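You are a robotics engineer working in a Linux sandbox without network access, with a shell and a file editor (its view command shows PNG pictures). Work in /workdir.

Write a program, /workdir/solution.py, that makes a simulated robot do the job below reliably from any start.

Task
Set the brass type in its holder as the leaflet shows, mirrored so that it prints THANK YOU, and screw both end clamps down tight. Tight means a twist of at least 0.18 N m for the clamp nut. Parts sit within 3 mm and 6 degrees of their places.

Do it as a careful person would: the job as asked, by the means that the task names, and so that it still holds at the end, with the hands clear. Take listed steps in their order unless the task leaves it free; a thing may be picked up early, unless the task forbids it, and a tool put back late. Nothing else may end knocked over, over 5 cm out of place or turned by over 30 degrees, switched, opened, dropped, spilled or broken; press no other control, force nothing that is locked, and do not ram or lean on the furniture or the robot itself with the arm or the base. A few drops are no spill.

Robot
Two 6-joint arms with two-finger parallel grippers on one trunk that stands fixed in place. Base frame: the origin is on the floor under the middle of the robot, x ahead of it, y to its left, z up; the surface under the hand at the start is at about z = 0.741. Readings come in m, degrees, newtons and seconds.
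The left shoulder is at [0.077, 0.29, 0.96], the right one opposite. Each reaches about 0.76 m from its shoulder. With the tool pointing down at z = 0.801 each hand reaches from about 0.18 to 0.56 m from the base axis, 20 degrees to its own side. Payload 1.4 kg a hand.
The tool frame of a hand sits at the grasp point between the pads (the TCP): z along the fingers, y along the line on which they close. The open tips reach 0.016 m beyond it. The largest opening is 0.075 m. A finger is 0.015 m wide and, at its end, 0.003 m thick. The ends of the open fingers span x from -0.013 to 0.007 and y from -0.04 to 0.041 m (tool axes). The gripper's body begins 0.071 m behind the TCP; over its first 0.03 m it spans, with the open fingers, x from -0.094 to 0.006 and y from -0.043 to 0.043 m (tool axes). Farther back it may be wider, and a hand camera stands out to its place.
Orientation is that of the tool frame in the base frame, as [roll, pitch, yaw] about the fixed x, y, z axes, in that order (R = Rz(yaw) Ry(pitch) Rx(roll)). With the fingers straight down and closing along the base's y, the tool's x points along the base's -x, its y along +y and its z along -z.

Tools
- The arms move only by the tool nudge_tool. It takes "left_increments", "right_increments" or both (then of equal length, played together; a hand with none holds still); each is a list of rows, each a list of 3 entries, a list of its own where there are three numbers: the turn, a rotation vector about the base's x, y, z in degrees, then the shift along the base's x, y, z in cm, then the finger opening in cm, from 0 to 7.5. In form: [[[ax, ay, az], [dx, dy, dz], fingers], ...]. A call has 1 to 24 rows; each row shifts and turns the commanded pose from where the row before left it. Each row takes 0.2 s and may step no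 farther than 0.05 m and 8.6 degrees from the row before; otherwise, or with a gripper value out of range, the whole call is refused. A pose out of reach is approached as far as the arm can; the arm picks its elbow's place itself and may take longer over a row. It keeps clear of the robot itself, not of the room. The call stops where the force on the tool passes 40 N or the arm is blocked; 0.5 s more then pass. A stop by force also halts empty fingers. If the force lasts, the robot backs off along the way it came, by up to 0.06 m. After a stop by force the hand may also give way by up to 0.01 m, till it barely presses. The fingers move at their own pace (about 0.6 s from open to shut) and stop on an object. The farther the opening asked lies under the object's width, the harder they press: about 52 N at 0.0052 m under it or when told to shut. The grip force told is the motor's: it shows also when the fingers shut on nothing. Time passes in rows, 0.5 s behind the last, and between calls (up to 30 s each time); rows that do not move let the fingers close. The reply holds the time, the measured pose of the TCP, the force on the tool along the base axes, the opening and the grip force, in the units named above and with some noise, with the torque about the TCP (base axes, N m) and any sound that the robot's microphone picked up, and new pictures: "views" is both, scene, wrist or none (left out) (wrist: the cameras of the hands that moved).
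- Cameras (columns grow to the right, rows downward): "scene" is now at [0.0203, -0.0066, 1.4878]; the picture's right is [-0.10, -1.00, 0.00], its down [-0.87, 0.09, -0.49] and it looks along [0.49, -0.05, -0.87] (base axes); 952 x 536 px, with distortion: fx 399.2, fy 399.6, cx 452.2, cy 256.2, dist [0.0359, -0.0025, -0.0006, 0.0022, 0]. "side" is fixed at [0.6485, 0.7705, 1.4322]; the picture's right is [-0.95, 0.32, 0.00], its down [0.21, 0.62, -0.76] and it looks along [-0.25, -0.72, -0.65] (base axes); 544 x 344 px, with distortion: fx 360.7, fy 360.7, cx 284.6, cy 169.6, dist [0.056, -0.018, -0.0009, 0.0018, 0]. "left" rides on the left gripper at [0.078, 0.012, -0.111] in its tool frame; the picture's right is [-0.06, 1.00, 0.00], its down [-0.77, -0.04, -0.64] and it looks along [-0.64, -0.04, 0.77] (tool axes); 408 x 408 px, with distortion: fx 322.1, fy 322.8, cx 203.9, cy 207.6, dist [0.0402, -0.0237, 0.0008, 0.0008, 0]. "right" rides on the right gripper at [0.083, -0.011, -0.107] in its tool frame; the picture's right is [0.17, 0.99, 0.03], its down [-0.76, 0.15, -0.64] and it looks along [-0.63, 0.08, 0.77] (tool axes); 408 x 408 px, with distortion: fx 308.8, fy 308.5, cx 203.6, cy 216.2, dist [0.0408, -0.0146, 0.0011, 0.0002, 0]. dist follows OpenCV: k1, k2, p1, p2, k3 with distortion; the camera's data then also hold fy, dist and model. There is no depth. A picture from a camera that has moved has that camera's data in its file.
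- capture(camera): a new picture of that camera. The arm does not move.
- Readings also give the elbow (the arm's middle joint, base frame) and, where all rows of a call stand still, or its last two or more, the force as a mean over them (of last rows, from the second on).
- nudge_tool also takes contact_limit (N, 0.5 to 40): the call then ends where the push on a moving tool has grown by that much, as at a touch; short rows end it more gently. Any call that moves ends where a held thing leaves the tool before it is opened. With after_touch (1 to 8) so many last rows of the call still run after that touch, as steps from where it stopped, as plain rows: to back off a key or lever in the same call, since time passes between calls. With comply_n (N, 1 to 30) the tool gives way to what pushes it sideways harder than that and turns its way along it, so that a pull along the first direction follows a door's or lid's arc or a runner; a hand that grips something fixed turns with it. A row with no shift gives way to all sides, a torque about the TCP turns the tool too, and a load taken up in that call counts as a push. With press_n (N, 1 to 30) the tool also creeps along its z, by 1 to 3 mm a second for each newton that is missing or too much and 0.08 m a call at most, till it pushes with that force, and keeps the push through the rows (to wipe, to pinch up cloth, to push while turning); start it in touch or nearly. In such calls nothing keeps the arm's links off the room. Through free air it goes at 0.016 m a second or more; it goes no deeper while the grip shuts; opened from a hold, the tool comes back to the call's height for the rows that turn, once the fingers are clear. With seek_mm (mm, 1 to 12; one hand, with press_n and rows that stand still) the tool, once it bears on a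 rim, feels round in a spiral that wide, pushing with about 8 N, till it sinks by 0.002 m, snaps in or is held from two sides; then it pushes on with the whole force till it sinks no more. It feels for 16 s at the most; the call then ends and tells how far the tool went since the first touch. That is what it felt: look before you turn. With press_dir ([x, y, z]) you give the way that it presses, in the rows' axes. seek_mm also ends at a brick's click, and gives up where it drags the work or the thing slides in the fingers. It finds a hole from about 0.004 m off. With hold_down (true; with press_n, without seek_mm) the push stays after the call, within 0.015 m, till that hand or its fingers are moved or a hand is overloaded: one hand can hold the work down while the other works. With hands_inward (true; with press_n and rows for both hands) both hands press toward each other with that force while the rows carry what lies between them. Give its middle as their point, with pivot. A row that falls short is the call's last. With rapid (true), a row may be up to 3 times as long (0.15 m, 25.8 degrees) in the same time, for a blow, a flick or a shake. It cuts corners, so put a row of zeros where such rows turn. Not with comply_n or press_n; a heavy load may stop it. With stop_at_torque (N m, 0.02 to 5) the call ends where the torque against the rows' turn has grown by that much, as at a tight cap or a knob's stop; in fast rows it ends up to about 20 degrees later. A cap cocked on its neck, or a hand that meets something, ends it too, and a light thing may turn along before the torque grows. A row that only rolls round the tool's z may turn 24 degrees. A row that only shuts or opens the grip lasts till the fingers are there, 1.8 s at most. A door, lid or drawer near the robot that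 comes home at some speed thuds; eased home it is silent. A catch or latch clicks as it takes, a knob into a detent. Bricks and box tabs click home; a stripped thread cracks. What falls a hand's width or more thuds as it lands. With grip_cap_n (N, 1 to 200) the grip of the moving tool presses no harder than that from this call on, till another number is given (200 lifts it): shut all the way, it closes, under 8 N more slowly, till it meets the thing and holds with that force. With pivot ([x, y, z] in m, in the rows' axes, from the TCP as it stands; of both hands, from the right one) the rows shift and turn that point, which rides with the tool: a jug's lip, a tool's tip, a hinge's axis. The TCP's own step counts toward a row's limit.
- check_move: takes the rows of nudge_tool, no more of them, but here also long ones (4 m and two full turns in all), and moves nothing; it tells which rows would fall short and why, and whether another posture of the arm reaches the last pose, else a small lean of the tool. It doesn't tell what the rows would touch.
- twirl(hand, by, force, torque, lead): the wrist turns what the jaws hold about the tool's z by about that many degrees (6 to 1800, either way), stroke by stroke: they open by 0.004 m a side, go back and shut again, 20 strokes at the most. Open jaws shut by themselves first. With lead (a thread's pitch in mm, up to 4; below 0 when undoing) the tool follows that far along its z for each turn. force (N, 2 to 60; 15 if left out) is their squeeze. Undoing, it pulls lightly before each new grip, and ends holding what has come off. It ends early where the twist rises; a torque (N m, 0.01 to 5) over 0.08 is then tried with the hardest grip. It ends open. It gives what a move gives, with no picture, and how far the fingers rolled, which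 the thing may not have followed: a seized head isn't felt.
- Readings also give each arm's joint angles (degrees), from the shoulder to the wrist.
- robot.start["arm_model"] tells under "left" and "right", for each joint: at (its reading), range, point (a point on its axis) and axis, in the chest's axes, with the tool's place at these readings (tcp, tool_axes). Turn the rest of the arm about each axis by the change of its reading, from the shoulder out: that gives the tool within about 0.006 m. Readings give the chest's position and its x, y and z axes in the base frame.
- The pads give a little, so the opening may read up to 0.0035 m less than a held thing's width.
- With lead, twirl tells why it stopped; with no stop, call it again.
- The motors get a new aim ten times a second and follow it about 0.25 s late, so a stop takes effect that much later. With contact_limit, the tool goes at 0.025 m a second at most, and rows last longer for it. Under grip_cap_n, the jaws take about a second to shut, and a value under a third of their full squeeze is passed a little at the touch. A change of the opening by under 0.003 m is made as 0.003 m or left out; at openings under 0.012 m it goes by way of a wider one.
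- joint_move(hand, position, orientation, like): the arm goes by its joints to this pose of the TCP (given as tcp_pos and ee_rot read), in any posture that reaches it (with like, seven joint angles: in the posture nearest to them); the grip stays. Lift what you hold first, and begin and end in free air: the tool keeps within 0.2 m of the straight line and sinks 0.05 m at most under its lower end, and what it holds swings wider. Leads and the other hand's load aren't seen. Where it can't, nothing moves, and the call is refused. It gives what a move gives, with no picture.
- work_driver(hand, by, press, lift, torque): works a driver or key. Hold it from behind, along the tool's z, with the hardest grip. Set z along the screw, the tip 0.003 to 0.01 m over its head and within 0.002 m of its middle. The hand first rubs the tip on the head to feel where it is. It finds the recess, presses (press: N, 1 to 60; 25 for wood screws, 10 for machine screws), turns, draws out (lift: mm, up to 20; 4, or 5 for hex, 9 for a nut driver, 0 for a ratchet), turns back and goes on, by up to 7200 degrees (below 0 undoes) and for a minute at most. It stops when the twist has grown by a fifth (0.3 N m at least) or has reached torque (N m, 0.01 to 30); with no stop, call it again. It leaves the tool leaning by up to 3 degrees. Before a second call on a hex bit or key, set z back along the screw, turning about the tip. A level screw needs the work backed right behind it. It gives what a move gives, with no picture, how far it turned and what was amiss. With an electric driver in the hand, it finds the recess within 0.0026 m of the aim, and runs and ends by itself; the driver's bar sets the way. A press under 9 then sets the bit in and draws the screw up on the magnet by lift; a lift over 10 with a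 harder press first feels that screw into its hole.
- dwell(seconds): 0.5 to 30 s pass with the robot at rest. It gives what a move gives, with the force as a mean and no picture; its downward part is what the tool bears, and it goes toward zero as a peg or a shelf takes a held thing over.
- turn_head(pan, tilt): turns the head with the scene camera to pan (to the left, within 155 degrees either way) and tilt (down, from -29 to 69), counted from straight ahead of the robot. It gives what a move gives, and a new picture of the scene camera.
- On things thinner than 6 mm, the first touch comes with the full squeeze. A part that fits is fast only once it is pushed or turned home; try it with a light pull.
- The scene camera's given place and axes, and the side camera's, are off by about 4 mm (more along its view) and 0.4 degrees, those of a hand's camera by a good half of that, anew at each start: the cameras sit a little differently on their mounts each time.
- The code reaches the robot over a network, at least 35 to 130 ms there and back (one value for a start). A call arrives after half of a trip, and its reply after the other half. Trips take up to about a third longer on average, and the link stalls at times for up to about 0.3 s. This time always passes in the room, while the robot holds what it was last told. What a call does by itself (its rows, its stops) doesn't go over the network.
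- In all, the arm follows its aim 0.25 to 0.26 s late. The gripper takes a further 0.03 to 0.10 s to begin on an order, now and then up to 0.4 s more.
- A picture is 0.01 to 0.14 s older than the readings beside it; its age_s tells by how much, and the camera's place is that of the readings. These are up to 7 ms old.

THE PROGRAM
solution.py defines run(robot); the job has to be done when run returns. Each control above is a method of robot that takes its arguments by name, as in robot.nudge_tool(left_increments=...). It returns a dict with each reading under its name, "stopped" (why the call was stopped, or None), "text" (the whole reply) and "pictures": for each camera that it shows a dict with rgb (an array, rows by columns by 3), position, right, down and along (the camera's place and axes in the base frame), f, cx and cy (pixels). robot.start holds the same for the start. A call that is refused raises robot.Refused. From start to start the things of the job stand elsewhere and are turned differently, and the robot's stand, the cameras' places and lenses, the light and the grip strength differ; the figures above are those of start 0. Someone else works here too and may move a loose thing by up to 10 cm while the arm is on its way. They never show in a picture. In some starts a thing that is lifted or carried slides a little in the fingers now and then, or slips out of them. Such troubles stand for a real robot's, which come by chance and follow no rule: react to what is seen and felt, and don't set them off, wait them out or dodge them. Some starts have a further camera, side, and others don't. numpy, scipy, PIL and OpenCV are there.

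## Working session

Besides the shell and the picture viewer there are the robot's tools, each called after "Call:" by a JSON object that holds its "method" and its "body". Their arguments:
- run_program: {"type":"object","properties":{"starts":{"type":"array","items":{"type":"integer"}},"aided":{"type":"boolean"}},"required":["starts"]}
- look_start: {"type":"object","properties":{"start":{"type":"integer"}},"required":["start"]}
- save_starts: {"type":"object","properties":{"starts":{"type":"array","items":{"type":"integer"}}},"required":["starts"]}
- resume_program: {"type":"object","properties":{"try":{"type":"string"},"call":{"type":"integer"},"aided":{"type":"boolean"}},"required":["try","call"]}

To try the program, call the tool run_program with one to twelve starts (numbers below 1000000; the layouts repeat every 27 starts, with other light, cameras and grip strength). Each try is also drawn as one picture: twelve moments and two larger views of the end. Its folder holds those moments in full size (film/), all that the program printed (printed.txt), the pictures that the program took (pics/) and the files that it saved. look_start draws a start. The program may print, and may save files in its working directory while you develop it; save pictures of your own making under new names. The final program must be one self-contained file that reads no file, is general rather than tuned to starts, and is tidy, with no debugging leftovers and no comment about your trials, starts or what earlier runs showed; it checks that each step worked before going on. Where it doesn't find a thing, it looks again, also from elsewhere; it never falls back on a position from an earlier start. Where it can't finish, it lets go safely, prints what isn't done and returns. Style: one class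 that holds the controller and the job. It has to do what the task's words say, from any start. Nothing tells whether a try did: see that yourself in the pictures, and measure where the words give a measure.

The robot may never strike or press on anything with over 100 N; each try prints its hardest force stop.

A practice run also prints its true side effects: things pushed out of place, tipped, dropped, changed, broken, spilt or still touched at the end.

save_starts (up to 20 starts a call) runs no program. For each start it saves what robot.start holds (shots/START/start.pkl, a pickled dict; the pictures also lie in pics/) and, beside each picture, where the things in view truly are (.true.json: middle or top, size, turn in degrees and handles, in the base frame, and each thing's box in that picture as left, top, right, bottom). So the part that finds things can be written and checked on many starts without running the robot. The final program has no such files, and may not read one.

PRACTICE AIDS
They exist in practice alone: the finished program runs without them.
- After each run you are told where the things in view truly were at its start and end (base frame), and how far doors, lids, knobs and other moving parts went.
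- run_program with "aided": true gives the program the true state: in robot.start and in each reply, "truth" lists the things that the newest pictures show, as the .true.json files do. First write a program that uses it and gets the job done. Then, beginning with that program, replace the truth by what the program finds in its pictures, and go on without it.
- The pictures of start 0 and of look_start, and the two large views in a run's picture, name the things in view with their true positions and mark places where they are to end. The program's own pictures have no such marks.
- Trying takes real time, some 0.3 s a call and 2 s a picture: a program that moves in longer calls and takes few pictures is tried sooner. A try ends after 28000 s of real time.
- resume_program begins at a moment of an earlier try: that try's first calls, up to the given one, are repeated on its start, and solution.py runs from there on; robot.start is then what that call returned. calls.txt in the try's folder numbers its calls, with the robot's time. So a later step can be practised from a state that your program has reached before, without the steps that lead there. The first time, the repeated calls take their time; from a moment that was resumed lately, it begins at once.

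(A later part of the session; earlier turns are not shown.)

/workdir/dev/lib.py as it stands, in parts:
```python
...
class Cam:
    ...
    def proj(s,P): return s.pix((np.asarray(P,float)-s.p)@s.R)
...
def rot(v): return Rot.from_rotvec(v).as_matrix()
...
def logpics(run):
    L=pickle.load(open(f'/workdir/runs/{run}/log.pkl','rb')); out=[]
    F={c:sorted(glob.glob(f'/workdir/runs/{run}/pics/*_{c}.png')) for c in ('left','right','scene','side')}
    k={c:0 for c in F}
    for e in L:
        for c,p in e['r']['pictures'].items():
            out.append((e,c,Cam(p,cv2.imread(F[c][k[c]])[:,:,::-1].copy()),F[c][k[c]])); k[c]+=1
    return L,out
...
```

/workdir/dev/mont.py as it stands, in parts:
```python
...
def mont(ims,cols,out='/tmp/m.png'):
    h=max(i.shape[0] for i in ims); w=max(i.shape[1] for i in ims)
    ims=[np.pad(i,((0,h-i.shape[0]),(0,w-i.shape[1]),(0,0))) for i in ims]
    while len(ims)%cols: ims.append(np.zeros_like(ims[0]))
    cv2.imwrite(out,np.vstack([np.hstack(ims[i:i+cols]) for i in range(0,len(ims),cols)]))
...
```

Call:
{"method": "run_program", "body": {"starts": [0,2,12,19], "aided": true}}

```text
start 0: the program ran to its end; ended at 83 s after 38 calls; force stops 0; side effects: none; picture: runs/006_start0/film.png
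truly, at the start (base frame, m): letter t type middle [0.441, 0.245, 0.752], turned -104.0 degrees; letter h type middle [0.341, -0.052, 0.752], turned 72.0 degrees; letter a type middle [0.357, 0.162, 0.752], turned 87.0 degrees; letter n type middle [0.454, -0.304, 0.752], turned 43.0 degrees; letter k type middle [0.259, -0.16, 0.752], turned 57.0 degrees; heart type middle [0.606, 0.135, 0.752], turned -130.0 degrees; letter y type middle [0.614, -0.141, 0.752], turned -157.0 degrees; letter o type middle [0.536, -0.016, 0.752], turned -7.0 degrees; letter u type middle [0.465, 0.355, 0.752], turned -119.0 degrees; end clamp middle [0.339, -0.099, 0.746], turned -20.0 degrees; end clamp middle [0.309, 0.184, 0.746], turned -151.0 degrees; clamp nut middle [0.578, -0.199, 0.747], turned 157.0 degrees; clamp nut middle [0.337, 0.075, 0.747], turned -122.0 degrees; proof card middle [0.741, -0.192, 0.847], turned -85.0 degrees
truly, at the end (base frame, m): letter t type middle [0.441, 0.245, 0.752], turned -104.0 degrees; letter h type middle [0.341, -0.052, 0.752], turned 72.0 degrees; letter a type middle [0.357, 0.162, 0.752], turned 87.0 degrees; letter n type middle [0.454, -0.304, 0.752], turned 43.0 degrees; letter k type middle [0.259, -0.16, 0.752], turned 57.0 degrees; heart type middle [0.589, 0.23, 0.752], turned -129.0 degrees; letter y type middle [0.614, -0.141, 0.752], turned -157.0 degrees; letter o type middle [0.536, -0.016, 0.752], turned -7.0 degrees; letter u type middle [0.465, 0.355, 0.752], turned -119.0 degrees; end clamp middle [0.339, -0.099, 0.746], turned -20.0 degrees; end clamp middle [0.309, 0.184, 0.746], turned -151.0 degrees; clamp nut middle [0.578, -0.199, 0.747], turned 157.0 degrees; clamp nut middle [0.337, 0.075, 0.747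], turned -122.0 degrees

start 2: the program ran to its end; ended at 90 s after 39 calls; force stops 0; side effects: none; picture: runs/006_start2/film.png
truly, at the start (base frame, m): letter t type middle [0.328, -0.044, 0.753], turned 154.0 degrees; letter h type middle [0.581, 0.067, 0.753], turned 82.0 degrees; letter a type middle [0.425, -0.025, 0.753], turned -116.0 degrees; letter n type middle [0.61, -0.333, 0.753], turned -32.0 degrees; letter k type middle [0.437, -0.252, 0.753], turned -79.0 degrees; heart type middle [0.556, -0.146, 0.753], turned 53.0 degrees; letter y type middle [0.403, 0.05, 0.753], turned -108.0 degrees; letter o type middle [0.335, 0.004, 0.753], turned 135.0 degrees; letter u type middle [0.625, -0.171, 0.753], turned 36.0 degrees; end clamp middle [0.348, -0.296, 0.747], turned 103.0 degrees; end clamp middle [0.505, 0.29, 0.747], turned 108.0 degrees; clamp nut middle [0.607, -0.396, 0.747], turned 67.0 degrees; clamp nut middle [0.529, -0.283, 0.747], turned -168.0 degrees
truly, at the end (base frame, m): letter t type middle [0.328, -0.044, 0.753], turned 154.0 degrees; letter h type middle [0.581, 0.067, 0.753], turned 82.0 degrees; letter a type middle [0.425, -0.025, 0.753], turned -116.0 degrees; letter n type middle [0.61, -0.333, 0.753], turned -32.0 degrees; letter k type middle [0.437, -0.252, 0.753], turned -79.0 degrees; heart type middle [0.556, -0.146, 0.753], turned 53.0 degrees; letter y type middle [0.403, 0.05, 0.753], turned -108.0 degrees; letter o type middle [0.335, 0.004, 0.753], turned 135.0 degrees; letter u type middle [0.625, -0.171, 0.753], turned 36.0 degrees; end clamp middle [0.348, -0.296, 0.747], turned 103.0 degrees; end clamp middle [0.505, 0.29, 0.747], turned 108.0 degrees; clamp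 nut middle [0.607, -0.396, 0.747], turned 67.0 degrees; clamp nut middle [0.529, -0.283, 0.747], turned -168.0 degrees

start 12: the program ran to its end; ended at 84 s after 39 calls; force stops 0; side effects: none; picture: runs/006_start12/film.png
truly, at the start (base frame, m): letter t type middle [0.465, -0.002, 0.749], turned 127.0 degrees; letter h type middle [0.706, 0.021, 0.749], turned 133.0 degrees; letter a type middle [0.384, -0.001, 0.749], turned -121.0 degrees; letter n type middle [0.651, 0.283, 0.749], turned -75.0 degrees; letter k type middle [0.555, -0.167, 0.749], turned -80.0 degrees; heart type middle [0.645, 0.146, 0.749], turned -129.0 degrees; letter y type middle [0.418, 0.298, 0.749], turned 111.0 degrees; letter o type middle [0.513, -0.305, 0.749], turned 126.0 degrees; letter u type middle [0.6, 0.299, 0.749], turned -168.0 degrees; end clamp middle [0.505, -0.398, 0.742], turned 85.0 degrees; end clamp middle [0.453, 0.083, 0.742], turned -151.0 degrees; clamp nut middle [0.486, 0.373, 0.743], turned 103.0 degrees; clamp nut middle [0.394, -0.21, 0.743], turned 157.0 degrees
truly, at the end (base frame, m): letter t type middle [0.465, -0.002, 0.749], turned 127.0 degrees; letter h type middle [0.706, 0.021, 0.749], turned 133.0 degrees; letter a type middle [0.384, -0.001, 0.749], turned -121.0 degrees; letter n type middle [0.651, 0.283, 0.749], turned -75.0 degrees; letter k type middle [0.555, -0.167, 0.749], turned -80.0 degrees; heart type middle [0.645, 0.146, 0.749], turned -129.0 degrees; letter y type middle [0.418, 0.298, 0.749], turned 111.0 degrees; letter o type middle [0.513, -0.305, 0.749], turned 126.0 degrees; letter u type middle [0.6, 0.299, 0.749], turned -168.0 degrees; end clamp middle [0.505, -0.398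, 0.742], turned 85.0 degrees; end clamp middle [0.453, 0.083, 0.742], turned -151.0 degrees; clamp nut middle [0.486, 0.373, 0.743], turned 103.0 degrees; clamp nut middle [0.394, -0.21, 0.743], turned 157.0 degrees

start 19: the program ran to its end; ended at 83 s after 39 calls; force stops 0; side effects: none; picture: runs/006_start19/film.png
truly, at the start (base frame, m): letter t type middle [0.516, -0.186, 0.758], turned -96.0 degrees; letter h type middle [0.568, 0.42, 0.758], turned 157.0 degrees; letter a type middle [0.523, 0.33, 0.758], turned -74.0 degrees; letter n type middle [0.405, 0.328, 0.758], turned 40.0 degrees; letter k type middle [0.623, -0.06, 0.758], turned 69.0 degrees; heart type middle [0.394, 0.145, 0.758], turned 166.0 degrees; letter y type middle [0.408, 0.034, 0.758], turned 151.0 degrees; letter o type middle [0.612, 0.012, 0.758], turned 138.0 degrees; letter u type middle [0.538, -0.095, 0.758], turned 150.0 degrees; end clamp middle [0.359, -0.141, 0.752], turned -96.0 degrees; end clamp middle [0.624, 0.397, 0.752], turned 50.0 degrees; clamp nut middle [0.553, 0.132, 0.753], turned -99.0 degrees; clamp nut middle [0.438, -0.067, 0.753], turned 13.0 degrees
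truly, at the end (base frame, m): letter t type middle [0.516, -0.186, 0.758], turned -96.0 degrees; letter h type middle [0.568, 0.42, 0.758], turned 157.0 degrees; letter a type middle [0.523, 0.33, 0.758], turned -74.0 degrees; letter n type middle [0.405, 0.328, 0.758], turned 40.0 degrees; letter k type middle [0.623, -0.06, 0.758], turned 69.0 degrees; heart type middle [0.394, 0.145, 0.758], turned 166.0 degrees; letter y type middle [0.408, 0.034, 0.758], turned 151.0 degrees; letter o type middle [0.612, 0.012, 0.758], turned 138.0 degrees; letter u type middle [0.538, -0.095, 0.758], turned 150.0 degrees; end clamp middle [0.359, -0.141, 0.752], turned -96.0 degrees; end clamp middle [0.624, 0.397, 0.752], turned 50.0 degrees; clamp nut middle [0.553, 0.132, 0.753], turned -99.0 degrees; clamp nut middle [0.438, -0.067, 0.753], turned 13.0 degrees
```

```bash
cd /workdir; python3 - <<'E'
import sys; sys.path.insert(0,'dev')
from lib import *; from mont import mont
ims={}
for s in (2,19):
    for e,c,cam,f in logpics(f'006_start{s}')[1]:
        if isinstance(e['tag'],dict):
            t=e['tag']; u=cam.proj(t['centre']).astype(int); d=np.linalg.norm(cam.p-t['centre']); r=int(cam.K[0,0]*(.03 if 'end' not in t['name'] else .042)/d)
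            im=np.pad(cam.rgb,((200,200),(200,200),(0,0)))[u[1]+200-r:u[1]+200+r,u[0]+200-r:u[0]+200+r]
            ims.setdefault(t['name'],[]).append(cv2.resize(im[::-1,::-1,::-1],(200,200),interpolation=cv2.INTER_CUBIC))
L=[]
for k in sorted(ims):
    v=ims[k]; L+= v[:8] if 'clamp' in k else [v[1],v[-1]]
mont(L,8)
E
```

```text
(no output)
```

View /tmp/m.png

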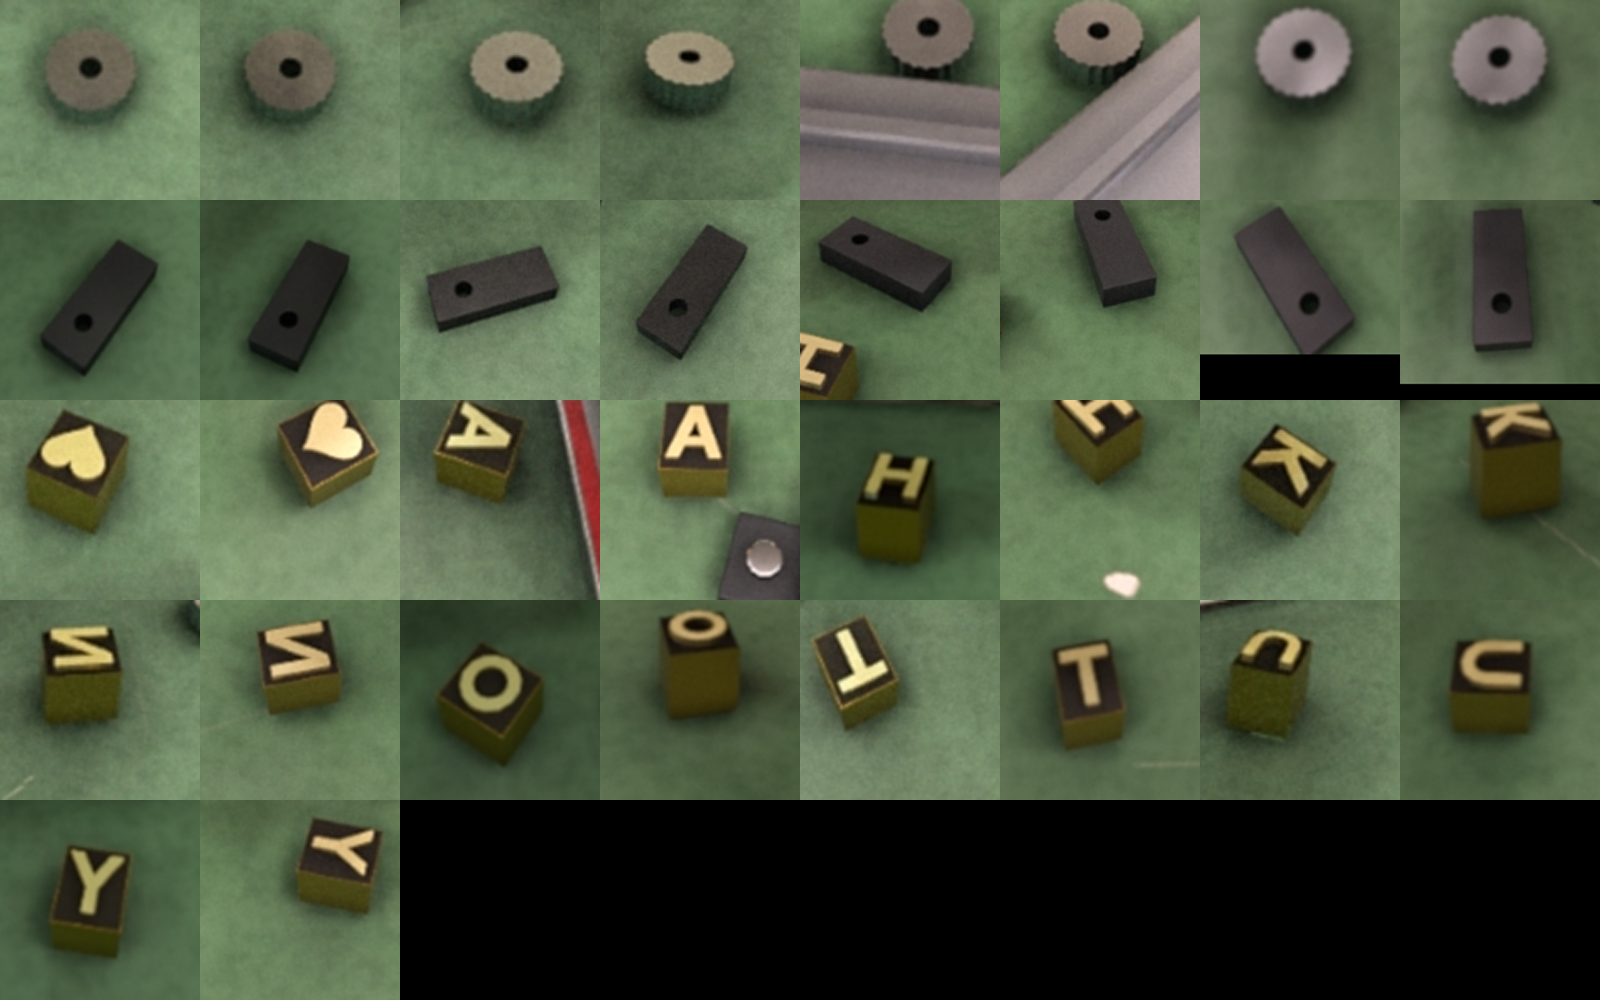

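```bash
cd /workdir; python3 - <<'E'
import sys; sys.path.insert(0,'dev')
from lib import *; from mont import mont
ims={}
k=np.arange(-150,151)*1e-4
for s in (0,2,12,19):
    for e,c,cam,f in logpics(f'006_start{s}')[1]:
        t=e['tag']
        if isinstance(t,dict) and 'type' in t['name'] and not (s==0 and 'heart' in t['name']):
            c0=np.array(t['centre']); c0[2]=t['foot_top_z'][1]; R=rot([0,0,np.radians(t['yaw'])])
            d=cam.p-c0
            if d[2]/np.linalg.norm(d)<.68: continue
            for it in range(3):
                sc=2 if it==0 else 1
                X,Y=np.meshgrid(k*sc,-k*sc); P=c0+np.dstack([X,Y,0*X])@R.T; uv=cam.proj(P).astype(np.float32)
                im=cv2.remap(cam.rgb,uv[...,0],uv[...,1],cv2.INTER_CUBIC).astype(np.float32)
                y=im[...,0]*(im[...,0]>im[...,2]*1.25); m=(y>.7*np.percentile(y,99)).astype(np.uint8)
                n,lab,st,_=cv2.connectedComponentsWithStats(m); j=1+st[1:,4].argmax(); x0,y0,w,h,_=st[j]
                c0=c0+R@np.array([(x0+w/2-150.5),-(y0+h/2-150.5),0])*1e-4*sc
            ims.setdefault(t['name'],[]).append(im/np.percentile(y,95)*230)
L=[]
for n in sorted(ims):
    a=np.median(ims[n],0); i=np.clip(a,0,255).astype(np.uint8)[:,:,::-1].copy()
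    for j in range(0,301,50): i[j,::3]=(255,0,255); i[::3,j]=(255,0,255)
    L.append(i); print(n,len(ims[n]))
    m=(a[...,0]>145).astype(np.uint8)
    for cnt in cv2.findContours(m,cv2.RETR_CCOMP,cv2.CHAIN_APPROX_NONE)[0]:
        if len(cnt)>30: print('  ',((cv2.approxPolyDP(cnt,5,True)[:,0]-150)*[.1,-.1]).round(1).tolist())
mont(L,5)
E
```

```text
heart type 4
   [[-6.6, 7.3], [-8.9, 4.7], [-8.8, 1.7], [-0.3, -7.8], [6.2, -2.2], [8.8, 1.2], [8.8, 4.5], [5.9, 7.2], [3.0, 7.3], [-0.1, 5.1], [-2.7, 7.4]]
letter a type 10
   [[-1.1, 8.2], [-2.0, 7.3], [-7.5, -7.8], [-4.3, -8.2], [-2.6, -4.7], [2.2, -4.5], [4.3, -7.9], [6.8, -8.1], [7.4, -6.6], [2.5, 7.5]]
   [[0.3, 1.9], [1.6, -1.1], [-1.0, -1.6], [-1.3, -0.8]]
letter h type 5
   [[-6.9, 8.0], [-7.0, -7.4], [-5.8, -8.0], [-4.1, -7.6], [-3.3, -1.9], [2.9, -1.7], [3.7, -2.9], [3.7, -7.9], [6.5, -8.2], [7.3, -4.8], [7.1, 7.6], [3.8, 7.5], [3.2, 1.9], [-0.8, 1.7], [-3.6, 2.4], [-3.5, 7.9]]
letter k type 6
   [[-6.1, 7.8], [-1.5, 0.9], [-6.5, -7.5], [-2.7, -7.5], [1.2, -1.6], [2.3, -1.1], [3.0, -1.8], [3.0, -7.5], [5.9, -7.8], [6.2, 7.4], [3.4, 7.6], [2.6, 2.1], [-2.2, 7.8]]
letter n type 6
   [[-7.0, 8.0], [-7.3, -7.5], [-3.5, -7.7], [3.7, 1.8], [3.7, -7.4], [4.2, -8.1], [6.7, -8.3], [7.2, 7.5], [3.7, 7.8], [-3.6, -1.9], [-3.9, 7.8]]
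letter o type 9
   [[-2.0, 7.9], [-5.0, 6.4], [-7.1, 3.6], [-8.0, 0.4], [-7.5, -2.7], [-4.4, -6.6], [-1.9, -7.8], [1.6, -8.1], [5.1, -6.3], [7.1, -3.8], [7.8, 1.2], [7.0, 3.6], [4.5, 6.5], [1.6, 7.8]]
   [[-1.5, 4.4], [1.6, 4.2], [4.3, 1.5], [4.2, -1.9], [1.6, -4.3], [-2.1, -4.1], [-4.2, -1.9], [-4.3, 1.8]]
letter t type 10
   [[-5.9, 8.0], [-6.5, 7.4], [-6.3, 4.9], [-1.8, 4.2], [-1.8, -7.5], [1.1, -8.3], [1.9, -7.3], [1.7, 4.0], [6.1, 4.8], [6.4, 7.6], [5.6, 8.2]]
letter u type 6
   [[6.8, 8.1], [4.5, 8.2], [3.6, 7.4], [3.5, -2.3], [2.3, -4.0], [0.5, -4.7], [-1.3, -4.4], [-3.0, -2.7], [-4.0, 7.5], [-5.2, 8.1], [-7.3, 7.4], [-7.1, -2.6], [-6.2, -5.1], [-3.7, -7.4], [1.1, -8.2], [4.0, -7.2], [6.3, -4.9], [7.4, -0.4]]
letter y type 6
   [[-6.5, 8.0], [-6.9, 6.5], [-2.1, -1.3], [-1.9, -7.5], [-1.0, -8.2], [1.1, -8.0], [2.0, -1.1], [7.1, 7.4], [6.2, 8.1], [3.9, 7.9], [-0.3, 2.7], [-3.7, 7.7]]
```

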